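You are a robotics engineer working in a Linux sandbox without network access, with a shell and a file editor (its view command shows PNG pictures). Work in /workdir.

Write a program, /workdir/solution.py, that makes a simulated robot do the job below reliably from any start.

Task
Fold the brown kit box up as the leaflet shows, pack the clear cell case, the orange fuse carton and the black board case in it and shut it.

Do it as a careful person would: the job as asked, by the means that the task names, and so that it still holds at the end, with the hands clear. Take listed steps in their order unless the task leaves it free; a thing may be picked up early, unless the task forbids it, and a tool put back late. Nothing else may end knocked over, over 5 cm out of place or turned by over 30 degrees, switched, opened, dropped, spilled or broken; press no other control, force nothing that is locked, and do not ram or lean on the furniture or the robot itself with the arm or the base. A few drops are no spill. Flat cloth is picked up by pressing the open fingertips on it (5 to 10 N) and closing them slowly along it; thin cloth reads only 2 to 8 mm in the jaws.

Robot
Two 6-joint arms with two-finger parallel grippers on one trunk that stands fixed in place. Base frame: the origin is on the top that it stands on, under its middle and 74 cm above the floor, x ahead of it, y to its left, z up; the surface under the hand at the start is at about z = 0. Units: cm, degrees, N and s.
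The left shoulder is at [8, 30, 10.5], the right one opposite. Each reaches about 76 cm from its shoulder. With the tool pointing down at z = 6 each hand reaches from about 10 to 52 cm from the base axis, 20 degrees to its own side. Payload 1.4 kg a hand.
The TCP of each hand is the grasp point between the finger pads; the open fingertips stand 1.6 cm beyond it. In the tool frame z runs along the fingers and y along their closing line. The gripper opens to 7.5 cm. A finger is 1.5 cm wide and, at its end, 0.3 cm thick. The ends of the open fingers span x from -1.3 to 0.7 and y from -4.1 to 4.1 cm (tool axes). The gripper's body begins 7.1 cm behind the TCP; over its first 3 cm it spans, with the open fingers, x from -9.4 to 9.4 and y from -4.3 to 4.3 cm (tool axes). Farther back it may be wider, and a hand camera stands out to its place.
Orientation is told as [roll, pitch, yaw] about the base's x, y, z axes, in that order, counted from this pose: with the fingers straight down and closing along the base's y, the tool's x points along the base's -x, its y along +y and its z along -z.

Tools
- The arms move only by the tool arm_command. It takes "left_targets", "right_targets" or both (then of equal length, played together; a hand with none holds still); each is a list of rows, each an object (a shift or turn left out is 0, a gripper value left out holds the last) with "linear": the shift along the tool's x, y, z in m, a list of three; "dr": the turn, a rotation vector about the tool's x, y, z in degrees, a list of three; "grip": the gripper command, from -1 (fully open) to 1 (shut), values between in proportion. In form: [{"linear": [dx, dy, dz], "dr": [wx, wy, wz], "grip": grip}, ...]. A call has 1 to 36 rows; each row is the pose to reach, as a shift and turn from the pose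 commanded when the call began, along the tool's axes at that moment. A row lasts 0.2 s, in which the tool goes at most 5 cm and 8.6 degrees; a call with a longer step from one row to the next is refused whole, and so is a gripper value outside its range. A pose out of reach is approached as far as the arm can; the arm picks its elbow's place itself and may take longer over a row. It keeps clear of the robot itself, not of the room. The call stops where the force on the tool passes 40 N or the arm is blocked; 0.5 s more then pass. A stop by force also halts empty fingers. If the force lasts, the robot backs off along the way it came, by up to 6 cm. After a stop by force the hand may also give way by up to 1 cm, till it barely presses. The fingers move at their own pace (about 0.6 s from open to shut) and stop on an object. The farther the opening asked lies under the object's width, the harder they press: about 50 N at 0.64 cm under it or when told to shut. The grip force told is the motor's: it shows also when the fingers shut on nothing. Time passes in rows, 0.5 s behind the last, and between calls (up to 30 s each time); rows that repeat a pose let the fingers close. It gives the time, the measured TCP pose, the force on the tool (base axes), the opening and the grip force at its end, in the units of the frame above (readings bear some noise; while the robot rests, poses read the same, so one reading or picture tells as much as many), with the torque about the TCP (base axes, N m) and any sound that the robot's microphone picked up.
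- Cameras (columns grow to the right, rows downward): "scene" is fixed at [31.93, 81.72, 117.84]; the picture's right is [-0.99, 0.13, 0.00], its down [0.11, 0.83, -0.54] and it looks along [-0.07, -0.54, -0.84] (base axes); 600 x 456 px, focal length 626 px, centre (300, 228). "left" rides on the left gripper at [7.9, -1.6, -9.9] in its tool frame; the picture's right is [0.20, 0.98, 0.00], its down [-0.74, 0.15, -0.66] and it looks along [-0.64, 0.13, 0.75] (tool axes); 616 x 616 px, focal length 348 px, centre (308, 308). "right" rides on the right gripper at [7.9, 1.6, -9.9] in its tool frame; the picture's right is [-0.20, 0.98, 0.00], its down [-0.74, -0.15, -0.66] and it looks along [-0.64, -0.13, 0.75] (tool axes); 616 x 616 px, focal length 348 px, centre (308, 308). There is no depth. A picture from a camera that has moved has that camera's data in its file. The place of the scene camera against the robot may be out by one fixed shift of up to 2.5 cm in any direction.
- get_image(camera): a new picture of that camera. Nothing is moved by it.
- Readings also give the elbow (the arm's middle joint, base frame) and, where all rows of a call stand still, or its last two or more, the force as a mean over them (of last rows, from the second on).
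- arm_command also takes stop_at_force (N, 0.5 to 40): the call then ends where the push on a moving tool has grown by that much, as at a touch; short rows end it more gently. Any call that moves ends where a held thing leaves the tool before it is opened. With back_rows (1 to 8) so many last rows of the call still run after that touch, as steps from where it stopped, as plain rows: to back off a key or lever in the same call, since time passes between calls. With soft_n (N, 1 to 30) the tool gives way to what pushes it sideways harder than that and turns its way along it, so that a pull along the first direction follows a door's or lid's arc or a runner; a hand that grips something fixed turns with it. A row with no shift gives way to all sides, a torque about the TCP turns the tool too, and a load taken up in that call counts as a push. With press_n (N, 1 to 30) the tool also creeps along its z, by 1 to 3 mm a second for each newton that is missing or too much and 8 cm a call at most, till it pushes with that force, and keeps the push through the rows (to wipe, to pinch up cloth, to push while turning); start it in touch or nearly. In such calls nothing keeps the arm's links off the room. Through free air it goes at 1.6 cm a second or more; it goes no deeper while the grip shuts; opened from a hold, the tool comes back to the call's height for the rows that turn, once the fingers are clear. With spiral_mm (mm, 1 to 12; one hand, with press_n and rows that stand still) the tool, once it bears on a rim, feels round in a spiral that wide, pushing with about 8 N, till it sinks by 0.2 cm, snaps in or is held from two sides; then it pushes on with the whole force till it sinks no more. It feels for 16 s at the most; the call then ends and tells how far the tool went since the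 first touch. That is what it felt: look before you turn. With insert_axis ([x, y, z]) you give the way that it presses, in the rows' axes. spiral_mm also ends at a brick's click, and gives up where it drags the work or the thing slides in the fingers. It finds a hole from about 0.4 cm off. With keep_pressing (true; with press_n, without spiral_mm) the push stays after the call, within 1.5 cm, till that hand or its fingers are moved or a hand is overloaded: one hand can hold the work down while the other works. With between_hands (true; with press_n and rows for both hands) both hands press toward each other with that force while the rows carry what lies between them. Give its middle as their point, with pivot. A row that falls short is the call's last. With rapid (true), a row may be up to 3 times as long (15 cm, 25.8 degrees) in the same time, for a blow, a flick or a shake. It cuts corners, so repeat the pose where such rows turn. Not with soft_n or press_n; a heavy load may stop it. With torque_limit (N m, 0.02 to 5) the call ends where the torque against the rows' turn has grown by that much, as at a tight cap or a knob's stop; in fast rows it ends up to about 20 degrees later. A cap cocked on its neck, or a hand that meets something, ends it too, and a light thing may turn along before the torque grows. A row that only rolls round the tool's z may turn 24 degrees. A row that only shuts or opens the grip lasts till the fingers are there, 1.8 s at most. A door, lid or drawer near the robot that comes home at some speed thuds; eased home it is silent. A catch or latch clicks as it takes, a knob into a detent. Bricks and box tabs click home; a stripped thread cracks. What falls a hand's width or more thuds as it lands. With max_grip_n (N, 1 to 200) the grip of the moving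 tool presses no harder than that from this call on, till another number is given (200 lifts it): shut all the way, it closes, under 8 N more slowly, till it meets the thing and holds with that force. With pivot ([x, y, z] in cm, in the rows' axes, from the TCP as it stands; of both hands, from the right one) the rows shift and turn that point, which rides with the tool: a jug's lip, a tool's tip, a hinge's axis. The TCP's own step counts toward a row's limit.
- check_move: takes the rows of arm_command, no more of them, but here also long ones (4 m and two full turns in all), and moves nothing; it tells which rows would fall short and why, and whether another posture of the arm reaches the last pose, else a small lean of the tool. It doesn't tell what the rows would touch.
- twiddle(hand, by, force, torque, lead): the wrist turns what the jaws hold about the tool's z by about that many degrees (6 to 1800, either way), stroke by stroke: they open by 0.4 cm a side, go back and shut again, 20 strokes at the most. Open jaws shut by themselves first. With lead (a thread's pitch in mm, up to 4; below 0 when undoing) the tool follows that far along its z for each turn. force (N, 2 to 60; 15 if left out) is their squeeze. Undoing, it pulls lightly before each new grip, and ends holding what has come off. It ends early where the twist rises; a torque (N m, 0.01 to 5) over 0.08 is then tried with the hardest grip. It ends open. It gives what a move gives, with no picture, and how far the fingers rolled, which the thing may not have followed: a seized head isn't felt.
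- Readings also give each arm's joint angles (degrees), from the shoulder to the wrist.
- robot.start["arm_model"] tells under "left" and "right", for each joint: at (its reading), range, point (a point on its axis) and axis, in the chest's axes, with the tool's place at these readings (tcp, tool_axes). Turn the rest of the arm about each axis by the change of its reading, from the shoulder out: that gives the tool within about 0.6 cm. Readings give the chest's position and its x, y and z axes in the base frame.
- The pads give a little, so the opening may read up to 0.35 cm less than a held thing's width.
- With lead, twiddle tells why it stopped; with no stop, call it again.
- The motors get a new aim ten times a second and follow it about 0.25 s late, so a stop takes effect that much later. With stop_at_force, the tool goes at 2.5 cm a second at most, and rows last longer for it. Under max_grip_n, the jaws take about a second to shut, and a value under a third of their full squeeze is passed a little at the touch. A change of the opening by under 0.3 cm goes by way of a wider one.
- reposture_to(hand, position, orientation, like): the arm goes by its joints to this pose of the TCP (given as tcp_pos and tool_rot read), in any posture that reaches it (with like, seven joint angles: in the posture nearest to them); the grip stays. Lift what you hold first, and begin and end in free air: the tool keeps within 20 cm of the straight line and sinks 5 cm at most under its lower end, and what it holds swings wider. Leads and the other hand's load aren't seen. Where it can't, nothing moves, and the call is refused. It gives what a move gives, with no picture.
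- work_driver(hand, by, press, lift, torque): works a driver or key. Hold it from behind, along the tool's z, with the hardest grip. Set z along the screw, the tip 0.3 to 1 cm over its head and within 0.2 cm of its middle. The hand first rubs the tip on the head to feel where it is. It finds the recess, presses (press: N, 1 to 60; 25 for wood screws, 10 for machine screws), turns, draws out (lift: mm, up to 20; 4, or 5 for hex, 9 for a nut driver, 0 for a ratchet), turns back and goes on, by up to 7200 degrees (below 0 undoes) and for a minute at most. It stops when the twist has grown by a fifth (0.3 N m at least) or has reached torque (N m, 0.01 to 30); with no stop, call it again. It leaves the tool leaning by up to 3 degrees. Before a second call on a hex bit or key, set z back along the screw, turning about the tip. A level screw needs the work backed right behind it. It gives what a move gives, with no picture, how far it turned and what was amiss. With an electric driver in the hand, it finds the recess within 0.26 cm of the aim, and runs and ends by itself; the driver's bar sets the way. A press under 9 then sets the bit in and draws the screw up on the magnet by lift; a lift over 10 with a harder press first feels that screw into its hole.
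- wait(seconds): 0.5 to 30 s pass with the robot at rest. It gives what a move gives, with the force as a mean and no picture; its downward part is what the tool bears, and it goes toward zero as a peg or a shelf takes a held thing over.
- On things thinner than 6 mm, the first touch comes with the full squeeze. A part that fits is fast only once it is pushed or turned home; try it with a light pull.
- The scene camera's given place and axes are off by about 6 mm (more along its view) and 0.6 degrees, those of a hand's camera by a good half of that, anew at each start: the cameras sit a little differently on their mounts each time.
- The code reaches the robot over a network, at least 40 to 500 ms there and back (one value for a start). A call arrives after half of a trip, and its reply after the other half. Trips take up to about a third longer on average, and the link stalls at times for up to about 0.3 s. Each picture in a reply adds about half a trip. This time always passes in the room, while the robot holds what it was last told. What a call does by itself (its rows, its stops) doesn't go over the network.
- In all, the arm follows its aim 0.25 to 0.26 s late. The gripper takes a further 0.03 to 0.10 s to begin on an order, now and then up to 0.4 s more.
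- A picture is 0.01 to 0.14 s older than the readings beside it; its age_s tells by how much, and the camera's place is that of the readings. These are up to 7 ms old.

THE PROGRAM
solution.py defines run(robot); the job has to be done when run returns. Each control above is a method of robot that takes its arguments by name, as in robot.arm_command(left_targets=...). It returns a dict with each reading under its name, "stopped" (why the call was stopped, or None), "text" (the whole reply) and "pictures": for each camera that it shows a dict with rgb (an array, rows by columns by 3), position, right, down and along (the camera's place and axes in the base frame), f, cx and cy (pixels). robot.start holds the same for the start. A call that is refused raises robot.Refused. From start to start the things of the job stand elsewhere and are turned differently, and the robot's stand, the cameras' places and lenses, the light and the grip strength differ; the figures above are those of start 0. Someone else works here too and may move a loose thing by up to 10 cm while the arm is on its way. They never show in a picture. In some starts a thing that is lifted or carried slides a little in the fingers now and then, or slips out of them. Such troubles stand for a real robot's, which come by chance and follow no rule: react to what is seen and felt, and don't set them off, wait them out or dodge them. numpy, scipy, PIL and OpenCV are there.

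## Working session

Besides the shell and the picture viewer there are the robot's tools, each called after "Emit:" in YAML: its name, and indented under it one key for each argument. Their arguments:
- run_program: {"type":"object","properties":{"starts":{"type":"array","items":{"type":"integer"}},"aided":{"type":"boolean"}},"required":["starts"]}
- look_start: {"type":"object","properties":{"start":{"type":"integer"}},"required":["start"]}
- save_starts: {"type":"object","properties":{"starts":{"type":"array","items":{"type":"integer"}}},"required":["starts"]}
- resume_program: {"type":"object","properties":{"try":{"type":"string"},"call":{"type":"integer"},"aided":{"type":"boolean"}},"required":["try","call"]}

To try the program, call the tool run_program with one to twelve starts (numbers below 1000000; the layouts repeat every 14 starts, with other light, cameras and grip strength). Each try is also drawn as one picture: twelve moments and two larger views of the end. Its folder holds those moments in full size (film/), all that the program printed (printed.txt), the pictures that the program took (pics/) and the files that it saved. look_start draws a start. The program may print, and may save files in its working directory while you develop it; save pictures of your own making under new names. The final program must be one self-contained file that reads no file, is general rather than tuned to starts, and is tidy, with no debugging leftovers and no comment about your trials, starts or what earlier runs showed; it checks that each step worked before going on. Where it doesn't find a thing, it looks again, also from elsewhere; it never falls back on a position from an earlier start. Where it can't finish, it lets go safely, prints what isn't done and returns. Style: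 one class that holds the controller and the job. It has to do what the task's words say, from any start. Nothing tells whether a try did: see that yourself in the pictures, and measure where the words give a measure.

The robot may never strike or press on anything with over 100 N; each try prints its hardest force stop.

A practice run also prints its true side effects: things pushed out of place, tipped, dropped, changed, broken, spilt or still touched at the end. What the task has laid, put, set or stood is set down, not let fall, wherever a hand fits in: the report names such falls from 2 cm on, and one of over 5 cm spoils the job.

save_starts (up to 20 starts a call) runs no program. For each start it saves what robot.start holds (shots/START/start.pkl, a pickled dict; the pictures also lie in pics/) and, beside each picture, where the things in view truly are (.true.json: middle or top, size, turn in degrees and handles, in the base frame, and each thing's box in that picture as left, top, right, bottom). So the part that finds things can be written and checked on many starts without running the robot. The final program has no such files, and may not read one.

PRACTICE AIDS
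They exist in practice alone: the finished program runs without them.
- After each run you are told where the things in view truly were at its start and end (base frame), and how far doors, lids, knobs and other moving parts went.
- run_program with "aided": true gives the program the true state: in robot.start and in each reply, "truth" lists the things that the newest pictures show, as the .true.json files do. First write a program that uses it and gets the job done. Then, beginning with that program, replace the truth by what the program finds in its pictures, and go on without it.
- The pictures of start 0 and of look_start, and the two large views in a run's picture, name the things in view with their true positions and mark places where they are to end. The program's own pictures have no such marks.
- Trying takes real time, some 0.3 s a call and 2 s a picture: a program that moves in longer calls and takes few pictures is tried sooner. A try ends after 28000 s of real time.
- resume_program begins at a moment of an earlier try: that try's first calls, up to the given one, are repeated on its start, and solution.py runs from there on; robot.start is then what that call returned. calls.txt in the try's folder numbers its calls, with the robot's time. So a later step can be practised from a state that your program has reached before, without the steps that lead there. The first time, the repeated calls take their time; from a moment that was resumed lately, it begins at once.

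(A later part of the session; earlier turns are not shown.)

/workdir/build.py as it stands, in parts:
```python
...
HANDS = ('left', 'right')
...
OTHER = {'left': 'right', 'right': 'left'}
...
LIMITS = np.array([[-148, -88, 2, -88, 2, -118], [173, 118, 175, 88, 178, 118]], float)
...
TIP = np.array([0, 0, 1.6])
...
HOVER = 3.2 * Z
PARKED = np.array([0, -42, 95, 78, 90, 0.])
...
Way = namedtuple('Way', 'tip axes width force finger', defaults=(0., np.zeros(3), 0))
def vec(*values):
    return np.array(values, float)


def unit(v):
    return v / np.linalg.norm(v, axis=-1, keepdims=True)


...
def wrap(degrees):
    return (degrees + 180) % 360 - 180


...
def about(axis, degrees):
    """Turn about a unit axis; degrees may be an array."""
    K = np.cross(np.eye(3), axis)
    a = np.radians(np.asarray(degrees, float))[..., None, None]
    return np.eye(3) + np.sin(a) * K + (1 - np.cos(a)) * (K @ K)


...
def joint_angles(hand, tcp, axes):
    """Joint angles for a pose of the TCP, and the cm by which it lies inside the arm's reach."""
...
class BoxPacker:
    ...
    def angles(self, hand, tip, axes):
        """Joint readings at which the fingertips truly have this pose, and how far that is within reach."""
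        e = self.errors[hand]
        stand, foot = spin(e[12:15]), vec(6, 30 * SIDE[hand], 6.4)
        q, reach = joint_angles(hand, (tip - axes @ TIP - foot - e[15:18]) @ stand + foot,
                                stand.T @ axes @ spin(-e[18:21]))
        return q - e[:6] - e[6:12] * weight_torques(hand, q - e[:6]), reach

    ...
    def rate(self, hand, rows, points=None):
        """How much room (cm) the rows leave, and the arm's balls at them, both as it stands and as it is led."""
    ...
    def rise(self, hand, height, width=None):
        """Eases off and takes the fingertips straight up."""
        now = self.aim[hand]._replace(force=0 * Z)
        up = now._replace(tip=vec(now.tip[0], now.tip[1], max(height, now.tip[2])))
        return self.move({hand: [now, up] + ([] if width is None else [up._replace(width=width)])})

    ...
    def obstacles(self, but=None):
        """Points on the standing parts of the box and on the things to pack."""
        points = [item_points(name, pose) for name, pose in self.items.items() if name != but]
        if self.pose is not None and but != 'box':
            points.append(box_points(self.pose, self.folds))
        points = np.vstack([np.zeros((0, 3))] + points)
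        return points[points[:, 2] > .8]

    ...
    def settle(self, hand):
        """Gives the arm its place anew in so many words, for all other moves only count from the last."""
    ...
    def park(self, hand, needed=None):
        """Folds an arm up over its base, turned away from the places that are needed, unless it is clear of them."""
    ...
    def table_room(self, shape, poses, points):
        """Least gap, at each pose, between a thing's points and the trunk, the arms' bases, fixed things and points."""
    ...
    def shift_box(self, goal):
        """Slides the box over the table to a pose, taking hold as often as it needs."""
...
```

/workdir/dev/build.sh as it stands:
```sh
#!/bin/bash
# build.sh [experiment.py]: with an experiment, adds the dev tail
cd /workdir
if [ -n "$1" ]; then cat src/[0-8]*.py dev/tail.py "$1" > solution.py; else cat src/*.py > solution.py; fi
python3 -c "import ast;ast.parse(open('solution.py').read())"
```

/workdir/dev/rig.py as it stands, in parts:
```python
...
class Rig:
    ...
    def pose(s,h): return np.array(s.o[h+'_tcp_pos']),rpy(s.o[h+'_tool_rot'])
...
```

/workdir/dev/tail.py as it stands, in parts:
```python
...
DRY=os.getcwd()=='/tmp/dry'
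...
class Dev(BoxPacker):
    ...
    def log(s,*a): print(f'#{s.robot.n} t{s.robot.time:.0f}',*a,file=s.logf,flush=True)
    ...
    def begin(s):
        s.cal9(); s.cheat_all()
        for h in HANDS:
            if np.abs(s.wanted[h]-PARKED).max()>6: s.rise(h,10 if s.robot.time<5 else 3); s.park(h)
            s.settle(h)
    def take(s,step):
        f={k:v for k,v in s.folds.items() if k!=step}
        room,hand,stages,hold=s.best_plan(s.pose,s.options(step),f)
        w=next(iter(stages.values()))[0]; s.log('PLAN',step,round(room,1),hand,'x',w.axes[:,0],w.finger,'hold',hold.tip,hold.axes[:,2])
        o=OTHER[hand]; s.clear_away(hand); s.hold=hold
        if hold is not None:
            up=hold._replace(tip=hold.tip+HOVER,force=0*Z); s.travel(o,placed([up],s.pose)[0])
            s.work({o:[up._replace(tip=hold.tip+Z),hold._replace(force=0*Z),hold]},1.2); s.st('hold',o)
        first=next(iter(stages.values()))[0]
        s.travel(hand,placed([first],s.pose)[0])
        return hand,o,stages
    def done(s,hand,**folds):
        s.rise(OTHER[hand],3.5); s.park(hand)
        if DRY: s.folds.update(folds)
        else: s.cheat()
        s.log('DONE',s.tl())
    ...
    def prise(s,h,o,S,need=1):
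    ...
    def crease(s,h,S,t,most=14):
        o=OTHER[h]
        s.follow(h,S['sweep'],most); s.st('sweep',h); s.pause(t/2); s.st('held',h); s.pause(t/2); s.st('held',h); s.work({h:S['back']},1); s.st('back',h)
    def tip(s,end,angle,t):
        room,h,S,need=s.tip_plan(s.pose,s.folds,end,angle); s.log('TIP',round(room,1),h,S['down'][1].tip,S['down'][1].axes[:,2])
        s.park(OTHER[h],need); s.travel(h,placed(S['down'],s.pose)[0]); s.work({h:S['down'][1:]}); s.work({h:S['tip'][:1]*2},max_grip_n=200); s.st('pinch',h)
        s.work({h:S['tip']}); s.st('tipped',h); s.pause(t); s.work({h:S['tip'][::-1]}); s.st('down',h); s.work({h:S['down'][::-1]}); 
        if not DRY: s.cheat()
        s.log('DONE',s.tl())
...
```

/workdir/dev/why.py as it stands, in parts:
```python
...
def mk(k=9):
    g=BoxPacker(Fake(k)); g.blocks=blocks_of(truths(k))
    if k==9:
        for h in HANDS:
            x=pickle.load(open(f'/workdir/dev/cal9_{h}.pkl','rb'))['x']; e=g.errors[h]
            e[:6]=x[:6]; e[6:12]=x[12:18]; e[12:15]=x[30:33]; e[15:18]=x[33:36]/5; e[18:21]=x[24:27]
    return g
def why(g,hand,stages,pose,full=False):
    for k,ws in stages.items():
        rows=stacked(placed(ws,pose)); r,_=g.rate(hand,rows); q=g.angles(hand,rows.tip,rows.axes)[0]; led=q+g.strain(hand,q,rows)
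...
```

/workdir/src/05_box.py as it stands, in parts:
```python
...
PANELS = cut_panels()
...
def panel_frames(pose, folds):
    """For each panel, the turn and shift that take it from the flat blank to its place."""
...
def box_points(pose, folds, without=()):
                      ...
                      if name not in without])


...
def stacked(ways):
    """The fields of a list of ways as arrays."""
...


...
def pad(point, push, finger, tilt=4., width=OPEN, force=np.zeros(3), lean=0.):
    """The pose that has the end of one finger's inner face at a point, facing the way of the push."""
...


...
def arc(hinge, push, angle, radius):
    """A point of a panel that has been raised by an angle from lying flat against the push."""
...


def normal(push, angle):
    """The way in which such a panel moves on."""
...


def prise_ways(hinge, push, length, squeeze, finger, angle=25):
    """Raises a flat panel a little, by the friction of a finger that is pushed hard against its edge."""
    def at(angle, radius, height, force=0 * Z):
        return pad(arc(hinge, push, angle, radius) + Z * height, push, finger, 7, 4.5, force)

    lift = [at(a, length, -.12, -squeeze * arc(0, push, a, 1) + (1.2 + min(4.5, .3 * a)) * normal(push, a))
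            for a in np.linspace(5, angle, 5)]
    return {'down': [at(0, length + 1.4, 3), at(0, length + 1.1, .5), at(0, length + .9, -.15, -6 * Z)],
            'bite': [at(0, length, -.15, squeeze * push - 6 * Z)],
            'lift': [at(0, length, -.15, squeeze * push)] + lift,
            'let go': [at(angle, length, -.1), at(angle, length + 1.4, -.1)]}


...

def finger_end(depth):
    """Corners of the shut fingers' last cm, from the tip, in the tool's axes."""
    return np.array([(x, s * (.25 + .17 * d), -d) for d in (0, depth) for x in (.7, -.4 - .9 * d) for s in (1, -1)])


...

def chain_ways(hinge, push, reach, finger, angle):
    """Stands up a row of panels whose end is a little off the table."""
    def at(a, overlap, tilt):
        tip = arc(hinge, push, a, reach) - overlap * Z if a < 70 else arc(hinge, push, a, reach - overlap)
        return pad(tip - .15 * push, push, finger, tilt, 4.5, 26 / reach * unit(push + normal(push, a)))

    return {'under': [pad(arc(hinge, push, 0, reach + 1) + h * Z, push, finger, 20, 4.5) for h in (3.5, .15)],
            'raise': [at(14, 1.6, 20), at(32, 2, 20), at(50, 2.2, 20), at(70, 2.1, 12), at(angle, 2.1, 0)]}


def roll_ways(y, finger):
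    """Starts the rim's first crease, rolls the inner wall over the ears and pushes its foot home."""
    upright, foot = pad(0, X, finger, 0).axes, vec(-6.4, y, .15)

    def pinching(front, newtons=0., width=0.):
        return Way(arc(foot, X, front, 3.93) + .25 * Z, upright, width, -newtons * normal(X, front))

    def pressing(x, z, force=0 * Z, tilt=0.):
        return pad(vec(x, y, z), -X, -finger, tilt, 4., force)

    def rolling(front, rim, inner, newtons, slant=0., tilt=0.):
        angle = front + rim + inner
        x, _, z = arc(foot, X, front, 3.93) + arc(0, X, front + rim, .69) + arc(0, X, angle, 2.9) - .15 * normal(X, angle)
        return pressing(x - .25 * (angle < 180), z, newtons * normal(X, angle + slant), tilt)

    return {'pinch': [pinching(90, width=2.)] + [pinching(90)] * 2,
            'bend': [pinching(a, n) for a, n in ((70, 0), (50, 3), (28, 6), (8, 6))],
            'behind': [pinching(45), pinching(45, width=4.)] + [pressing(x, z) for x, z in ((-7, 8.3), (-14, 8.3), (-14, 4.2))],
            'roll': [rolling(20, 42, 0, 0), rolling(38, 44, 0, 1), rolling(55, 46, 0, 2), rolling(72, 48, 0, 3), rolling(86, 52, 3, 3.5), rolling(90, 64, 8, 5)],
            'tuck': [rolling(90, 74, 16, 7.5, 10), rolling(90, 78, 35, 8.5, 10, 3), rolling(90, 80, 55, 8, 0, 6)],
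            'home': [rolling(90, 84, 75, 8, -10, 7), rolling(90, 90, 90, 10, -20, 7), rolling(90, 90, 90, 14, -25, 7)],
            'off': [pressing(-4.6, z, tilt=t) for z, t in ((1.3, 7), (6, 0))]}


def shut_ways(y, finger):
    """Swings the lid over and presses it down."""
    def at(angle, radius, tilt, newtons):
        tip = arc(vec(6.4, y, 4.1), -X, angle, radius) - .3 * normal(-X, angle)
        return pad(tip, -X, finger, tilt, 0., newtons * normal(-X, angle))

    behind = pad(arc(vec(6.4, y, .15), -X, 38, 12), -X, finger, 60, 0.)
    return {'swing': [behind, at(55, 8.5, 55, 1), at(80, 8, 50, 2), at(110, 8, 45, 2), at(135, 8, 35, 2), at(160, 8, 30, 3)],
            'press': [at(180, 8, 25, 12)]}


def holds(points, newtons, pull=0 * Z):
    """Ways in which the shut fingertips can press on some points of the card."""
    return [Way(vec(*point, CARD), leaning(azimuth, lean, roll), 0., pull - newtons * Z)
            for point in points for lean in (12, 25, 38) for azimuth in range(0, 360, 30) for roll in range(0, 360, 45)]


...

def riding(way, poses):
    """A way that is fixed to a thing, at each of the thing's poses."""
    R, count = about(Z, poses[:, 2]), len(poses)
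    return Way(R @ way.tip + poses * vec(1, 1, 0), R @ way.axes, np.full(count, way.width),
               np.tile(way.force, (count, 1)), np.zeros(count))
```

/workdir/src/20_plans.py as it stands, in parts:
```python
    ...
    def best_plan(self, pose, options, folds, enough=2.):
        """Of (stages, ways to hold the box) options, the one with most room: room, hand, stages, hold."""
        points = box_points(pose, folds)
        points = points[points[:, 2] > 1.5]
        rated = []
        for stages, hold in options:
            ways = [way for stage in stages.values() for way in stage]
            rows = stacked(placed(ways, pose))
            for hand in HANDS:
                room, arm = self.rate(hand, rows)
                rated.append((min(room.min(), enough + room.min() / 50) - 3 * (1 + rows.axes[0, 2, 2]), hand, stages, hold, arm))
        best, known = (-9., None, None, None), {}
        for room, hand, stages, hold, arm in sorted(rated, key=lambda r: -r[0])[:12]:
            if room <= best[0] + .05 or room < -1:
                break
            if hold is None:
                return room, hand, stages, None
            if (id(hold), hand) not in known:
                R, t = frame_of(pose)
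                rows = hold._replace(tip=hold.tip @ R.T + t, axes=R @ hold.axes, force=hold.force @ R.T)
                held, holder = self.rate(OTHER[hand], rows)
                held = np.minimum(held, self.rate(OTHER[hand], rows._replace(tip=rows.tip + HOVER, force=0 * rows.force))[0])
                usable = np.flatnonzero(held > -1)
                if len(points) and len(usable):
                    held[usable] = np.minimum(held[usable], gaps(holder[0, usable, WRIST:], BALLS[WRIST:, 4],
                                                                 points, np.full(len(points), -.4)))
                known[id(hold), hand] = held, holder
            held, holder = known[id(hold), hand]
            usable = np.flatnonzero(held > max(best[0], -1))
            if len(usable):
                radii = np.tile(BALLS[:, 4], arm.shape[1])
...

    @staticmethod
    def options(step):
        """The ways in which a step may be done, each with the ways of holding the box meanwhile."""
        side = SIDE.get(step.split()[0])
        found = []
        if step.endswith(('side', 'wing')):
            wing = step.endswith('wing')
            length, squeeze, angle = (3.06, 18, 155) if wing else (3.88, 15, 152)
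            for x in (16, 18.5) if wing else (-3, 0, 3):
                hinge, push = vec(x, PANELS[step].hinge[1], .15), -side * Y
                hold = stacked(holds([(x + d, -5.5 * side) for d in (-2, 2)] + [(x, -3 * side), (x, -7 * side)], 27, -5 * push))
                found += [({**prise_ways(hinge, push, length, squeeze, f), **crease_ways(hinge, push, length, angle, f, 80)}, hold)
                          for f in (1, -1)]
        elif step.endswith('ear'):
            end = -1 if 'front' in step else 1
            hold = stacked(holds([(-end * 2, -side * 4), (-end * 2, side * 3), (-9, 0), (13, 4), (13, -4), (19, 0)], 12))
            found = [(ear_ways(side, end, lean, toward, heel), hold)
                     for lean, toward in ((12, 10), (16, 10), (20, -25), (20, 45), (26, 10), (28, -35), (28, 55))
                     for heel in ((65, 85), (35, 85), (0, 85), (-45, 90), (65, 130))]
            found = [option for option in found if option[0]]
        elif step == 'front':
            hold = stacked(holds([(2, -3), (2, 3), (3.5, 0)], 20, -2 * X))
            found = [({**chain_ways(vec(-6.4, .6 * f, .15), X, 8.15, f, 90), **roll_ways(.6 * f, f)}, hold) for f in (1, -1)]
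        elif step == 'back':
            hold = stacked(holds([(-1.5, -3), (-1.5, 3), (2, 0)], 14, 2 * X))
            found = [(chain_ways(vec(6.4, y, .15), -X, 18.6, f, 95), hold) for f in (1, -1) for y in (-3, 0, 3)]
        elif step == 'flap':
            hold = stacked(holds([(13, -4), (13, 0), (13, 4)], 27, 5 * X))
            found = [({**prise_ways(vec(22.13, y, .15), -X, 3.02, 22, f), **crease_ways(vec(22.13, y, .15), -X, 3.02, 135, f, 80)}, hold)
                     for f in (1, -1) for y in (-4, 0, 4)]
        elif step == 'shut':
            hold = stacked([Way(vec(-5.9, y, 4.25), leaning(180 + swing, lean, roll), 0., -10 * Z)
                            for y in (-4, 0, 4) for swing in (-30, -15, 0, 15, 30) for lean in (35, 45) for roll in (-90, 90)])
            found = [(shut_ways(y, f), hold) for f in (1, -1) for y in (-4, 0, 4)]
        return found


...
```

```bash
cd /workdir
python3 - <<'E'
import re
p='/workdir/src/05_box.py'; s=open(p).read()
a=s.index("            'home': [rolling"); b=s.index("def shut_ways")
s=s[:a]+'''            'near': [pressing(-4.6, 1.2, -7 * X, 4, 2.4)] * 2,
            'clinch': [clinching(0, 0)] * 4,
            'latch': [clinching(tilt, 8) for tilt in (0, 7, 12, 17, 22)],
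            'off': [pressing(-5, 1.2, tilt=8, width=3.)] * 2 + [pressing(-4.8, 6)]}


'''+s[b:]
s=s.replace('''    def pressing(x, z, force=0 * Z, tilt=0.):
        return pad(vec(x, y, z), -X, -finger, tilt, 4., force)
''','''    def pressing(x, z, force=0 * Z, tilt=0., width=4.):
        return pad(vec(x, y, z), -X, -finger, tilt, width, force)

    def clinching(tilt, newtons):
        return pressing(-5.5, 1.15, -newtons * Z, tilt, 1.1 + .03 * tilt)._replace(width=0.)
''')
s=s.replace("""rolling(90, 80, 55, 8, 0, 6)],""","""rolling(90, 80, 55, 8, 0, 6),
                     rolling(90, 84, 75, 8, -10, 7)],""")
a=s.index("def riding")
s=s[:a]+'''def riding(way, poses):
    """A way that is fixed to a thing, at each of the thing's poses."""
    R, ones = about(Z, poses[:, 2]), np.ones(len(poses))
    return Way(R @ way.tip + poses * vec(1, 1, 0), R @ way.axes, way.width * ones, R @ way.force, way.finger * ones)
'''
open(p,'w').write(s)
p='/workdir/src/20_plans.py'; s=open(p).read()
a=s.index("    @staticmethod\n    def options")
s=s[:a]+'''    def reach_room(self, hand, ways, poses, needed):
        """The room that ways in the box frame leave at each pose of the box; -9 where it is less than needed."""
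        room, alive = np.full(len(poses), 9.), np.arange(len(poses))
        keys = [ways[k] for k in np.unique(np.linspace(0, len(ways) - 1, 10).round().astype(int))]
        for way in keys[::3]:
            rows = riding(way, poses[alive])
            q, reach = joint_angles(hand, rows.tip - rows.axes @ TIP, rows.axes)
            q = q - self.errors[hand][:6]
            alive = alive[(np.minimum(q - LIMITS[0], LIMITS[1] - q).min(1) > 1) & (reach > 0)]
        for way in keys[::2] + keys[1::2]:
            if len(alive):
                room[alive] = np.minimum(room[alive], self.rate(hand, riding(way, poses[alive]))[0])
                alive = alive[room[alive] > needed]
        return np.where(np.isin(np.arange(len(poses)), alive), room, -9)

    def station(self, options, folds):
        """A pose of the box, not far from its present one, at which one of the options has good room."""
        poses = np.array(list(product(np.arange(14., 39, 2), np.arange(-24., 27, 3), np.arange(-180., 180, 15))))
        costs = np.linalg.norm((poses - self.pose)[:, :2], axis=1) / 50 + np.abs(wrap(poses[:, 2] - self.pose[2])) / 250
        order, best = np.argsort(costs), (-9., None)
        shape, things = box_points((0, 0, 0), self.folds)[::2], self.obstacles('box') * vec(1, 1, 0)
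        for part in np.array_split(order, 6):
            if best[0] > 1.8 - costs[part[0]]:
                break
            part = part[self.table_room(shape, poses[part], things) > 1.2]
            rooms = np.array([np.max([self.reach_room(hand, sum(stages.values(), []), poses[part], .6) for hand in HANDS], 0)
                              for stages, _ in options])
            hopes = np.minimum(rooms.max(0), 2) - costs[part]
            for _ in range(12):
                if not len(part) or hopes.max() < best[0] + .1:
                    break
                k = hopes.argmax()
                room = self.best_plan(poses[part[k]], [options[i] for i in np.flatnonzero(rooms[:, k] > 0)], folds)[0]
                best = max(best, (room - costs[part[k]], poses[part[k]]), key=lambda b: b[0])
                apart = np.abs(wrap(poses[part] - poses[part[k]]) / vec(5, 5, 20)).max(1)
                hopes -= np.where(apart == 0, 9, np.clip(1.8 - room, .1, 1) * np.maximum(1.5 - apart, 0))
        return best[1]

'''+s[a:]
open(p,'w').write(s)
E
cat dev/load.py; cat > /tmp/s1.py <<'E'
exec(open('/workdir/dev/why.py').read())
g=mk(9); g.pose=vec(21.2,4,89)
S={'left side':90,'right side':90}; Ea={f'{a} {b} ear':90 for a in HANDS for b in ('front','back')}; Fr={'front':90,'rim':85,'inner':95}
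g.folds={**S,**Ea,**Fr}
for step in ('left wing','right wing','flap','back','shut'):
    O=g.options(step); t=time.time(); r0=g.best_plan(g.pose,O,g.folds)[:2]; p=g.station(O,g.folds); t=time.time()-t
    print(step,r0,p,None if p is None else g.best_plan(p,O,g.folds)[:2],round(t,1))
g.folds=S; g.pose=vec(23.7,12.5,168)
for step in Ea:
    O=g.options(step); t=time.time(); p=g.station(O,g.folds); t=time.time()-t
    print(step,p,None if p is None else g.best_plan(p,O,g.folds)[:2],round(t,1))
E
export OMP_NUM_THREADS=1; python3 /tmp/s1.py
```

```text
import glob,pickle,json,time,sys
for _f in [None]:
    _src=''.join(open(f).read() for f in sorted(glob.glob('/workdir/src/*.py')))
    exec(compile(_src,'/workdir/build.py','exec')); open('/workdir/build.py','w').write(_src)
np.set_printoptions(precision=2,suppress=True,linewidth=170)
class Fake:
    def __init__(s,k): s.start=pickle.load(open(f'/workdir/shots/{k}/start.pkl','rb'))
def truths(k):
    T={}
    for f in glob.glob(f'/workdir/shots/{k}/pics/*.true.json'):
        J=json.load(open(f))
        for t in (J if isinstance(J,list) else J['things']): T[t['name']]=t
    return T
def blocks_of(T):
    B=[]
    if 'leaflet' in T: t=T['leaflet']; B.append(block(t['centre'],t['yaw'],t['size'],22))
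    if 'parts bin' in T: t=T['parts bin']; B.append(block(t['centre'],t['yaw'],t['size']))
    return B
left wing (-9.0, None) [24.  0. 75.] (np.float64(1.8626428481349373), 'left') 0.5
right wing (np.float64(0.06208053887627357), 'left') [ 26.  -6. 105.] (np.float64(1.7732029903232187), 'left') 1.6
flap (np.float64(0.7549956958094219), 'left') [18.  3. 45.] (np.float64(1.716648654610094), 'left') 2.3
back (np.float64(-0.6892847084319818), 'left') None None 0.4
shut (np.float64(0.051525395335108304), 'left') [22.  3. 90.] (np.float64(0.04716552259693835), 'left') 3.1
left front ear [ 26.  12. 165.] (np.float64(1.9084148808605392), 'right') 2.4
left back ear [ 28.  15. 150.] (np.float64(1.828039426826872), 'right') 3.0
right front ear [ 20.   9. 150.] (np.float64(1.900569254019754), 'left') 2.1
right back ear [ 24.  18. 135.] (np.float64(1.7957158076890423), 'left') 1.4
```

```bash
cd /workdir; python3 - <<'E'
p='/workdir/dev/tail.py'; s=open(p).read()
s=s.replace("s.rise(h,10 if s.robot.time<5 else 3)","s.rise(h,10 if s.robot.time<5 else 6.5)")
s=s.replace("    def take(s,step):","""    def go(s,step):
        f={k:v for k,v in s.folds.items() if k!=step}; O=s.options(step)
        if s.best_plan(s.pose,O,f)[0]>1: return
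        p=s.station(O,f); s.log('STATION',step,p); s.shift_box(p)
    def take(s,step):""")
open(p,'w').write(s)
p='/workdir/src/20_plans.py'; s=open(p).read()
s=s.replace("(3.06, 18, 155) if wing","(3.06, 18, 160) if wing").replace("3.02, 135, f, 80)","3.02, 170, f, 90)")
open(p,'w').write(s)
E
cat > exp/e12.py <<'E'
@guarded
def run(robot):
    g=Dev(robot); g.begin()
    if DRY: g.pose=vec(21.3,4,89); g.folds={'left side':90,'right side':90,'front':90,'rim':85,'inner':95,**{f'{a} {b} ear':90 for a in HANDS for b in ('front','back')}}; g.items={}
    for step in ('right wing','left wing','flap'):
        g.go(step); h,o,S=g.take(step); g.prise(h,o,S); g.crease(h,S,8,18); g.done(h,**{step:92})
E
dev/build.sh exp/e12.py; export OMP_NUM_THREADS=1; python3 dev/dry.py 9; grep -E "PLAN|STATION|TROUBLE" /tmp/dry/log.txt | cut -c1-150
```

```text
#7 t8 STATION right wing [ 26.  -6. 105.]
#12 t19 PLAN right wing 1.8 left x [1. 0. 0.] 1 hold [20.5  5.5  0.3] [ 0.2 -0.4 -0.9]
#39 t81 STATION left wing [  32.    6. -165.]
#47 t101 PLAN left wing 1.9 right x [1. 0. 0.] -1 hold [16.  -3.   0.3] [ 0.   0.4 -0.9]
#73 t157 STATION flap [  32.    6. -105.]
#80 t172 PLAN flap 1.6 right x [ 0. -1.  0.] -1 hold [13.  -4.   0.3] [ 0.4  0.2 -0.9]
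```

Emit:
resume_program:
  try: "056_start9"
  call: 289
  aided: true

```text
start 9: the program ran to its end; ended at 809 s after 3 calls; force stops 0; side effects: none; picture: runs/057_start9/film.png
truly, at the start (base frame, cm): brown kit box middle [20.9, -14.1, 0.2], turned 139.0 degrees; clear cell case middle [0.9, -11.5, 1.2], turned 148.0 degrees; brown kit box inside top [20.8, -14.3, 0.3], turned 139.0 degrees; orange fuse carton middle [20.2, 21.5, 1.4], turned -114.0 degrees; black board case middle [10.8, -47.2, 1.1], turned 38.0 degrees; parts bin middle [53.5, 35.0, 6.3], turned -90.0 degrees; brown kit box left side middle [29.2, -21.5, 0.2], turned to 0.0 degrees (shut 90.0, open 0.0); brown kit box left front ear middle [34.8, -15.1, 0.2], turned to 0.0 degrees (shut 90.0, open 0.0); brown kit box left back ear middle [23.7, -27.7, 0.2], turned to 0.0 degrees (shut 90.0, open 0.0); leaflet middle [54.7, -15.6, 13.3], turned -85.0 degrees; brown kit box left lid wing middle [17.6, -33.2, 0.2], turned to 0.0 degrees (shut 90.0, open 0.0); brown kit box front wall middle [26.4, -7.8, 0.2], turned to -0.0 degrees (shut 90.0, open 0.0); brown kit box back wall middle [15.3, -20.4, 0.2], turned to -0.0 degrees (shut 90.0, open 0.0); brown kit box wall top middle [27.9, -6.1, 0.2], turned to -0.0 degrees (shut 90.0, open 0.0); brown kit box inner wall middle [29.4, -4.4, 0.2], turned to 0.0 degrees (shut 90.0, open 0.0); brown kit box lid middle [10.2, -26.3, 0.2], turned to -0.0 degrees (shut 90.0, open 0.0)
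truly, at the end (base frame, cm): brown kit box middle [20.1, 4.9, 0.2], turned 1.0 degrees; clear cell case middle [21.6, -48.1, 1.2], turned 30.0 degrees; brown kit box inside top [20.1, 5.1, 0.3], turned 1.0 degrees; orange fuse carton middle [31.6, -42.1, 1.4], turned -180.0 degrees; black board case middle [10.8, -47.2, 1.1], turned 38.0 degrees; brown kit box front wall middle [20.2, -1.5, 2.1], turned to 89.3 degrees (shut 90.0, open 0.0); brown kit box wall top middle [20.2, -1.2, 4.1], turned to 83.0 degrees (shut 90.0, open 0.0); brown kit box inner wall middle [20.2, -0.8, 2.2], turned to 95.8 degrees (shut 90.0, open 0.0); brown kit box right side middle [29.3, 5.0, 2.1], turned to 89.4 degrees (shut 90.0, open 0.0); brown kit box left side middle [11.0, 4.8, 2.1], turned to 90.4 degrees (shut 90.0, open 0.0); brown kit box right back ear middle [27.0, 11.1, 2.1], turned to 89.3 degrees (shut 90.0, open 0.0); brown kit box left back ear middle [13.2, 10.8, 2.1], turned to 92.8 degrees (shut 90.0, open 0.0); brown kit box back wall middle [20.0, 13.3, 0.2], turned to -0.0 degrees (shut 90.0, open 0.0); brown kit box lid middle [19.9, 21.1, 0.2], turned to 0.0 degrees (shut 90.0, open 0.0); brown kit box left lid wing middle [9.8, 21.3, 0.2], turned to 0.5 degrees (shut 90.0, open 0.0); leaflet middle [54.9, -15.6, 13.3], turned -86.0 degrees
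truly, parts that move: brown kit box left side turns from 90 (shut) to 0 (open) degrees: 0 at the start, 0 to 90.4 on the way, 90.4 at the end; brown kit box left front ear turns from 90 (shut) to 0 (open) degrees: 0 at the start, 0 to 91.9 on the way, 89.5 at the end; brown kit box left back ear turns from 90 (shut) to 0 (open) degrees: 0 at the start, 0 to 93 on the way, 92.8 at the end; brown kit box left lid wing turns from 90 (shut) to 0 (open) degrees: 0 at the start, 0 to 0.6 on the way, 0.5 at the end; brown kit box front wall turns from 90 (shut) to 0 (open) degrees: -0 at the start, -0 to 90.7 on the way, 89.3 at the end; brown kit box back wall turns from 90 (shut) to 0 (open) degrees: -0 at the start, -0 to 4.3 on the way, -0 at the end; brown kit box wall top turns from 90 (shut) to 0 (open) degrees: -0 at the start, -0 to 97.6 on the way, 83 at the end; brown kit box inner wall turns from 90 (shut) to 0 (open) degrees: 0 at the start, 0 to 112 on the way, 95.8 at the end
TROUBLE move failed
```

```bash
cd /workdir; d=$(ls -d runs/* | tail -1); cut -c1-170 $d/log.txt | grep -v found | sed 's/ box\[.*//'
```

```text
#3 t809     ! None ['left hand out of reach, approached as far as the arm can: row 11 (row 11: joint 4 at its end (1 is at the shoulder); short by 3.1 cm and 6.0 degrees)
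#3 t809 FAILED {'left': (array([ 33.7, -33.1, 142.4,  34.7,  75.7,  63.8]), array([ -0.2, -42.6,  94.6,  78.6,  90.5,  -0.4]))} front=89 inner=96 rim=83 RFE=90 LBE=93 LFE
TROUBLE move failed
```

```bash
cd /workdir; python3 - <<'E'
p='/workdir/dev/tail.py'; s=open(p).read()
s=s.replace("""            if np.abs(s.wanted[h]-PARKED).max()>6: s.rise(h,10 if s.robot.time<5 else 6.5); s.park(h)
            s.settle(h)""","""            if np.abs(s.wanted[h]-PARKED).max()>6 and s.robot.time>5:
                w=s.aim[h]; s.wanted[h]=s.angles(h,vec(w.tip[0],w.tip[1],max(w.tip[2],7)),w.axes)[0]; s.settle(h)
        for h in HANDS:
            if np.abs(s.wanted[h]-PARKED).max()>6: s.rise(h,10 if s.robot.time<5 else 6.5); s.park(h)
            s.settle(h)""")
open(p,'w').write(s)
E
dev/build.sh exp/e12.py; export OMP_NUM_THREADS=1; python3 dev/dry.py 9; grep -E "TROUBLE" /tmp/dry/log.txt | cut -c1-150
```

```text
(no output)
```

Emit:
resume_program:
  try: "056_start9"
  call: 289
  aided: true

```text
start 9: the program ran to its end; ended at 1031 s after 93 calls; force stops 0; side effects: kit box lid is still touched; picture: runs/058_start9/film.png
truly, at the start (base frame, cm): brown kit box middle [20.9, -14.1, 0.2], turned 139.0 degrees; clear cell case middle [0.9, -11.5, 1.2], turned 148.0 degrees; brown kit box inside top [20.8, -14.3, 0.3], turned 139.0 degrees; orange fuse carton middle [20.2, 21.5, 1.4], turned -114.0 degrees; black board case middle [10.8, -47.2, 1.1], turned 38.0 degrees; parts bin middle [53.5, 35.0, 6.3], turned -90.0 degrees; brown kit box left side middle [29.2, -21.5, 0.2], turned to 0.0 degrees (shut 90.0, open 0.0); brown kit box left front ear middle [34.8, -15.1, 0.2], turned to 0.0 degrees (shut 90.0, open 0.0); brown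 kit box left back ear middle [23.7, -27.7, 0.2], turned to 0.0 degrees (shut 90.0, open 0.0); leaflet middle [54.7, -15.6, 13.3], turned -85.0 degrees; brown kit box left lid wing middle [17.6, -33.2, 0.2], turned to 0.0 degrees (shut 90.0, open 0.0); brown kit box front wall middle [26.4, -7.8, 0.2], turned to -0.0 degrees (shut 90.0, open 0.0); brown kit box back wall middle [15.3, -20.4, 0.2], turned to -0.0 degrees (shut 90.0, open 0.0); brown kit box wall top middle [27.9, -6.1, 0.2], turned to -0.0 degrees (shut 90.0, open 0.0); brown kit box inner wall middle [29.4, -4.4, 0.2], turned to 0.0 degrees (shut 90.0, open 0.0); brown kit box lid middle [10.2, -26.3, 0.2], turned to -0.0 degrees (shut 90.0, open 0.0)
truly, at the end (base frame, cm): brown kit box middle [23.4, -7.8, 0.2], turned -5.0 degrees; brown kit box inside top [23.5, -7.6, 0.3], turned -5.0 degrees; orange fuse carton middle [31.6, -42.1, 1.4], turned -180.0 degrees; black board case middle [10.8, -47.2, 1.1], turned 38.0 degrees; brown kit box lid flap middle [25.3, 15.8, 0.2], turned to 0.0 degrees (shut 90.0, open 0.0); brown kit box lid middle [24.7, 8.4, 0.1], turned to 0.2 degrees (shut 90.0, open 0.0); brown kit box back wall middle [24.1, 0.6, 0.1], turned to -0.2 degrees (shut 90.0, open 0.0); brown kit box left back ear middle [17.0, -1.3, 2.1], turned to 92.7 degrees (shut 90.0, open 0.0); brown kit box left lid wing middle [14.7, 9.5, 0.2], turned to 0.9 degrees (shut 90.0, open 0.0); brown kit box right back ear middle [30.8, -2.2, 2.1], turned to 89.2 degrees (shut 90.0, open 0.0); brown kit box right lid wing middle [33.3, 8.0, 1.6], turned to 97.5 degrees (shut 90.0, open 0.0); brown kit box left side middle [14.3, -7.0, 2.1], turned to 90.3 degrees (shut 90.0, open 0.0); brown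 kit box right side middle [32.6, -8.5, 2.1], turned to 89.4 degrees (shut 90.0, open 0.0); brown kit box inner wall middle [23.0, -13.5, 2.2], turned to 96.1 degrees (shut 90.0, open 0.0); brown kit box wall top middle [22.9, -13.9, 4.1], turned to 82.8 degrees (shut 90.0, open 0.0); parts bin middle [53.5, 35.0, 6.3], turned -90.0 degrees
truly, parts that move: brown kit box left side turns from 90 (shut) to 0 (open) degrees: 0 at the start, 0 to 90.4 on the way, 90.3 at the end; brown kit box left front ear turns from 90 (shut) to 0 (open) degrees: 0 at the start, 0 to 0 on the way, 0 at the end; brown kit box left back ear turns from 90 (shut) to 0 (open) degrees: 0 at the start, 0 to 92.9 on the way, 92.7 at the end; brown kit box left lid wing turns from 90 (shut) to 0 (open) degrees: 0 at the start, 0 to 12.1 on the way, 0.9 at the end; brown kit box front wall turns from 90 (shut) to 0 (open) degrees: -0 at the start, -0 to 89.3 on the way, 89.3 at the end; brown kit box back wall turns from 90 (shut) to 0 (open) degrees: -0 at the start, -0.2 to 0.6 on the way, -0.2 at the end; brown kit box wall top turns from 90 (shut) to 0 (open) degrees: -0 at the start, -0 to 82.8 on the way, 82.8 at the end; brown kit box inner wall turns from 90 (shut) to 0 (open) degrees: 0 at the start, 0 to 96.1 on the way, 96.1 at the end
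TROUBLE prise
```

```bash
cd /workdir; d=$(ls -d runs/* | tail -1); cut -c1-170 $d/log.txt | grep -v found | sed 's/ box\[.*//'
```

```text
#9 t816 STATION right wing [ 26.  -6. 105.]
#9 t816 slide left [ 0.  -9.3  1.7] [ 0.  0. -1.] 9
#14 t832 PLAN right wing 1.9 left x [1. 0. 0.] 1 hold [20.5  5.5  0.3] [ 0.2 -0.4 -0.9]
#17 t846 hold r [20.   5.6 -0.5] e[-0.5  0.1 -0.8] F[ 0.  4. 26.] w0.0 | front=89 inner=96 rim=83 LBE=93 RBE=89 LS=90 RS=90
#20 t853 bite l [18.5 -8.5  0.1] e[ 0.   1.  -0.1] F[ -0. -19.   4.] w4.7 | 
#21 t857 lift l [18.3 -8.5  1.1] e[-0.2  0.8 -0.5] F[  1. -18.  -2.] w4.7 | 
#23 t862 let go l [ 18.4 -10.3   2.3] e[-0.1  0.2  0.1] F[ 4.  5. -1.] w4.5 | 
#25 t866 bite l [18.5 -8.4  0.2] e[-0.   1.1 -0.1] F[ -2. -22.   6.] w4.7 | 
#26 t869 lift l [18.3 -8.3  1.3] e[-0.2  0.9 -0.3] F[ -2. -19.  -2.] w4.7 | 
#36 t880 sweep l [18.5 -3.9  1.3] e[-0.   0.7 -0.1] F[-2. -3.  4.] w4.5 | 
#37 t885 held l [18.5 -3.9  1.3] e[-0.   0.7 -0.1] F[-2. -2.  3.] w4.5 | 
#38 t890 held l [18.5 -3.9  1.3] e[-0.   0.7 -0.1] F[-2. -3.  5.] w4.5 | 
#39 t892 back l [18.6 -8.4  7.2] e[ 0.1 -0.  -0.1] F[-0.  1. -3.] w4.5 | 
#42 t901 DONE 
#42 t901 PLAN left wing 1.8 right x [-1.  0.  0.] 1 hold [16.  -7.   0.3] [-0.2  0.4 -0.9]
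#45 t918 hold l [16.7 -5.2 -0.2] e[ 0.7  1.8 -0.5] F[-0. -2. 25.] w0.0 | 
#48 t925 bite r [16.4  8.   0.4] e[ 0.4 -1.5  0.1] F[-10.  20.   3.] w4.7 | 
#49 t929 lift r [16.3  7.8  0.9] e[ 0.3 -1.5 -0.7] F[ 1. 17. -3.] w4.7 | LW=8
#51 t935 let go r [16.  10.4  2.1] e[-0.  -0.1 -0.1] F[ 5. -3. -1.] w4.6 | LW=0
#53 t938 bite r [16.4  7.8  0.4] e[ 0.4 -1.7  0.1] F[-9. 17.  3.] w4.7 | 
#54 t942 lift r [16.4  4.2  2.1] e[ 0.4 -5.   0.5] F[-3.  4. -3.] w4.5 | 
#55 t944 let go r [15.9 10.2  2. ] e[-0.1 -0.3 -0.2] F[ 7. -2.  1.] w4.5 | 
#57 t947 bite r [16.3  7.8  0.4] e[ 0.3 -1.7  0.1] F[-8. 20.  4.] w4.7 | 
#58 t950 lift r [16.3  7.7  1.1] e[ 0.3 -1.6 -0.5] F[-1. 17. -3.] w4.7 | LW=12
#68 t962 sweep r [16.2  4.1  0.9] e[ 0.2 -0.5 -0.5] F[ 1. -0.  2.] w4.5 | LW=0
#69 t966 held r [16.2  4.1  0.9] e[ 0.2 -0.5 -0.5] F[-0. -1.  2.] w4.5 | 
#70 t971 held r [16.2  4.1  0.8] e[ 0.2 -0.5 -0.5] F[-0.  1.  0.] w4.5 | 
#71 t974 back r [15.9  8.3  7. ] e[-0.1 -0.1 -0.3] F[-3.  0. -3.] w4.5 | 
#74 t981 DONE RW=98
#74 t981 PLAN flap 1.2 left x [0. 1. 0.] 1 hold [13.   4.   0.3] [ 0.4 -0.2 -0.9]
#77 t995 hold r [12.3  4.3 -0.7] e[-0.7  0.3 -1. ] F[-4. -0. 27.] w0.0 | 
#80 t1002 bite l [19.9 -6.   0.6] e[-3.  -2.   0.3] F[15. -4.  2.] w4.6 | 
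#81 t1004 let go l [23.6 -4.   2.3] e[-0.3  0.   0.1] F[-4. -4. -1.] w4.5 | 
#83 t1008 bite l [19.4 -5.4  0.7] e[-3.5 -1.4  0.4] F[17. -0. -1.] w4.6 | 
#84 t1011 let go l [23.7 -3.9  2.2] e[-0.2  0.1  0. ] F[-3. -5. -1.] w4.5 | 
#86 t1015 bite l [19.4 -5.3  0.7] e[-3.5 -1.3  0.4] F[17.  1. -0.] w4.6 | 
#87 t1017 let go l [23.7 -3.9  2.3] e[-0.2  0.1  0.1] F[-4. -4. -0.] w4.5 | 
#89 t1021 bite l [19.2 -5.6  0.7] e[-3.7 -1.6  0.5] F[18. -0.  0.] w4.6 | 
#90 t1024 let go l [23.7 -3.9  2.2] e[-0.2  0.1  0. ] F[-2. -3. -2.] w4.5 | 
#92 t1028 bite l [19.  -5.9  0.7] e[-3.9 -1.9  0.4] F[18.  3. -1.] w4.6 | 
#93 t1030 let go l [23.5 -4.   2.3] e[-0.4 -0.   0.1] F[-4. -3. -0.] w4.5 | 
TROUBLE prise
```

```bash
cd /workdir
python3 - <<'E'
p='/workdir/src/05_box.py'; s=open(p).read()
a=s.index("def prise_ways"); b=s.index("def finger_end")
s=s[:a]+'''def prise_ways(y, finger):
    """Lifts the far end of the flat lid by the friction of a finger that is pushed against its edge."""
    def at(angle, beyond=0., height=-.12, force=0 * Z):
        return pad(arc(vec(6.4, y, .15), -X, angle, 18.75 + beyond) + height * Z, -X, finger, 7, 4.5, force)

    return {'down': [at(0, 1.6, 3), at(0, 1.3, .5), at(0, 1.1, -.15, -5 * Z)],
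            'bite': [at(0, 0, -.15, -11 * X - 5 * Z), at(0, 0, -.15, -11 * X)],
            'lift': [at(a, -a / 150, force=-n * arc(0, -X, a, 1) + 1.5 * normal(-X, a))
                     for a, n in ((2, 11), (6, 10), (12, 8), (19, 7), (26, 7))],
            'let go': [at(26, 0), at(26, 2.5)]}


def ramp_ways(hinge, push, length, finger, tilt):
    """Lays a finger under a panel that is off the table, so that it bends when its parent is pressed down."""
    def at(inside, height=.3, newtons=0.):
        return pad(hinge * vec(1, 1, 0) - (length - inside) * push + height * Z, push, finger, tilt, 6.,
                   newtons * unit(push + Z))

    return {'beside': [at(-1.5, 3.5), at(-1.5)],
            'under': [at(1.7)],
            'wedge': [at(1.7, newtons=3), at(length - 1.1, .6, 7)],
            'let go': [at(.5), at(-1.5, .6)]}


def crease_ways(hinge, push, length, angle, finger):
    """Sweeps a panel that stands a little off the table over to an angle, and follows it back to its rest."""
    def at(a, force=0 * Z, clear=0.):
        point = arc(hinge, push, a, length - 1) - .15 * normal(push, a)
        if a < 88:
            point = arc(hinge, push, a, length) - Z - .15 * push
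        return pad(np.maximum(point - clear * push, vec(-99, -99, .15)), push, finger, 10, 4.5, force)

    sweep = [at(22, 7 * push + 2 * Z), at(45, 8 * push + 2 * Z)]
    sweep += [at(a, 4.5 * normal(push, a) + 1.5 * push) for a in np.arange(60, angle - 10, 15)]
    sweep += [at(angle, 8 * normal(push, angle))] * 3
    back = [at(a, clear=.4) for a in (*np.arange(angle - 20, 85, -20), 70)]
    return {'near': [at(0, clear=1.2), at(15)], 'sweep': sweep, 'back': back + [back[-1]._replace(tip=back[-1].tip + 5 * Z)]}


'''+s[b:]
a=s.index("def chain_ways"); b=s.index("def roll_ways")
s=s[:a]+'''def chain_ways(hinge, push, reach, finger, angles):
    """Raises a row of panels whose end is a little off the table through some angles."""
    def at(a):
        overlap, tilt = np.interp(a, (14, 32, 50, 70), (1.6, 2, 2.2, 2.1)), np.interp(a, (50, 70, 90), (20, 12, 0))
        tip = arc(hinge, push, a, reach) - overlap * Z if a < 70 else arc(hinge, push, a, reach - overlap)
        return pad(tip - .15 * push, push, finger, tilt, 4.5, 26 / reach * unit(push + normal(push, a)))

    return {'under': [pad(arc(hinge, push, 0, reach + 1) + h * Z, push, finger, 20, 4.5) for h in (3.5, .15)],
            'raise': [at(a) for a in angles]}


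def lid_ways(y, finger):
    """Lifts the flat lid and bends the back wall's crease, so that the lid stays off the table."""
    stages = {**prise_ways(y, finger), **chain_ways(vec(6.4, y, .15), -X, 18.6, finger, (8, 14, 24, 34, 44))}
    back = [way._replace(tip=way.tip + .8 * X, force=0 * Z) for way in stages['raise'][:1:-1]]
    return {**stages, 'back': back + [back[-1]._replace(tip=back[-1].tip + 2 * X + 2 * Z)]}


'''+s[b:]
s=s.replace('''def holds(points, newtons, pull=0 * Z):''','''def on_lid(hold, folds, share):
    """A hold on the flat lid, moved to where that spot is while the lid is raised by a share of its folds."""
    R, t = panel_frames((0, 0, 0), {name: share * folds.get(name, 0.) for name in ('back', 'lid')})['lid']
    return hold._replace(tip=hold.tip @ R.T + t, force=0 * hold.force)


def holds(points, newtons, pull=0 * Z):''')
open(p,'w').write(s)

p='/workdir/src/20_plans.py'; s=open(p).read()
a=s.index("        if step.endswith(('side', 'wing')):"); b=s.index("        elif step.endswith('ear'):")
s=s[:a]+'''        if step == 'lid':
            for y in (-3, 0, 3):
                hold = stacked(holds([(x, y) for x in (-3, 1, 4)], 22, 3 * X))
                found += [(lid_ways(y, f), hold) for f in (1, -1)]
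        elif step.endswith(('side', 'wing', 'flap')):
            length, angle, spots = {'side': (3.88, 152, (-3, 0)), 'wing': (3.06, 158, (16, 18.5)),
                                    'flap': (3.02, 170, (-3, 0, 3))}[step[-4:]]
            push = -PANELS[step].outward
            for spot in spots:
                hinge = PANELS[step].hinge * np.abs(push + Z) + spot * np.abs(np.cross(push, Z))
                hold = stacked(holds([(hinge + d * push)[:2] for d in ((7, 9.5) if step == 'flap' else (9, 11.5, 14))], 22, -2 * push))
                found += [({**ramp_ways(hinge, push, length, f, tilt), **crease_ways(hinge, push, length, angle, f)}, hold)
                          for f in (1, -1) for tilt in (44,)]
'''+s[b:]
s=s.replace("(-9, 0), (13, 4), (13, -4), (19, 0)], 12))","(-9, 0), (0, 0), (-end * 4, -side * 6)], 12))")
s=s.replace("X, 8.15, f, 90), **roll","X, 8.15, f, (14, 32, 50, 70, 90)), **roll")
a=s.index("        elif step == 'back':"); b=s.index("        elif step == 'shut':")
s=s[:a]+s[b:]
s=s.replace('''                held = np.minimum(held, self.rate(OTHER[hand], rows._replace(tip=rows.tip + HOVER, force=0 * rows.force))[0])
''','''                for tips in [hold.tip + HOVER] + [hold.tip * vec(0, 1, 0) + vec(14, 0, z) for z in (.3, 5.5) if 'wedge' in stages]:
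                    held = np.minimum(held, self.rate(OTHER[hand], rows._replace(tip=tips @ R.T + t, force=0 * rows.force))[0])
''')
open(p,'w').write(s)
E
cat > /tmp/s1.py <<'E'
exec(open('/workdir/dev/why.py').read())
S={'left side':90,'right side':90}; Ea={f'{a} {b} ear':90 for a in HANDS for b in ('front','back')}; Fr={'front':90,'rim':85,'inner':95}
for k,pose in ((9,vec(21,-14,-131)),(3,vec(30,26,-100))):
  g=mk(k); g.pose=pose
  for step,f in (('lid',{}),('left side',{}),('right side',{'left side':90}),('left wing',{**S,**Ea,**Fr}),('right wing',{**S,**Ea,**Fr,'left wing':95}),('flap',{**S,**Ea,**Fr,'left wing':95,'right wing':95})):
    g.folds=f; O=g.options(step); t=time.time(); p=g.station(O,g.folds); t=time.time()-t
    print(step,p,None if p is None else g.best_plan(p,O,g.folds)[:2],round(t,1))
    if p is not None: g.pose=p
E
export OMP_NUM_THREADS=1; python3 /tmp/s1.py
```

```text
lid [  26.  -15. -105.] (np.float64(1.7325342086004853), 'right') 0.5
left side [ 18. -15.   0.] (np.float64(0.8260067605120763), 'left') 5.3
right side [  26.  -12. -150.] (np.float64(0.8217360597118946), 'left') 10.1
left wing [ 22. -15.  60.] (np.float64(0.8123000190674582), 'left') 10.8
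right wing [ 28. -18. 135.] (np.float64(0.6571773629973405), 'left') 9.6
flap [ 28. -18. 120.] (np.float64(0.6668966409492059), 'left') 6.0
lid [  30.   24. -105.] (np.float64(2.0126619528940424), 'right') 0.5
left side [ 30.  24. 165.] (np.float64(0.8185552137234374), 'right') 4.1
right side [  30.   21. -180.] (np.float64(0.605832922697987), 'left') 3.4
left wing [  38.   21. -180.] (np.float64(0.8185552137234379), 'right') 4.7
right wing [  34.   15. -135.] (np.float64(0.8170544247201587), 'left') 3.3
flap [  38.   24. -135.] (np.float64(0.7107954931776981), 'right') 4.9
```

```bash
cd /workdir; python3 - <<'E'
p='/workdir/src/20_plans.py'; s=open(p).read()
s=s.replace("enough + room.min() / 50) - 3 * (1 + rows.axes[0, 2, 2]), hand","enough + room.min() / 50), hand")
open(p,'w').write(s)
E
export OMP_NUM_THREADS=1; python3 /tmp/s1.py
```

```text
lid [  26.  -15. -105.] (np.float64(1.754895753676519), 'right') 0.5
left side [  26.  -15. -165.] (np.float64(0.8924217300858981), 'right') 3.6
right side [  30.   12. -165.] (np.float64(1.276655269166253), 'left') 6.0
left wing [  30.   12. -180.] (np.float64(0.9797960669008443), 'right') 2.4
right wing [  32.   -6. -180.] (np.float64(1.4218986353608136), 'left') 6.8
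flap [ 32.  -9. 135.] (np.float64(1.2479530036642836), 'left') 3.3
lid [  30.   24. -105.] (np.float64(2.035023497970076), 'right') 0.5
left side [ 30.  24. 165.] (np.float64(1.600109052875351), 'right') 0.6
right side [ 24.   9. 150.] (np.float64(1.513159138492924), 'left') 1.2
left wing [  36.   18. -180.] (np.float64(1.552776092161743), 'right') 2.3
right wing [ 34.   9. 150.] (np.float64(1.052967254909974), 'left') 2.7
flap [  32.   12. -120.] (np.float64(0.8521334036041968), 'right') 10.3
```

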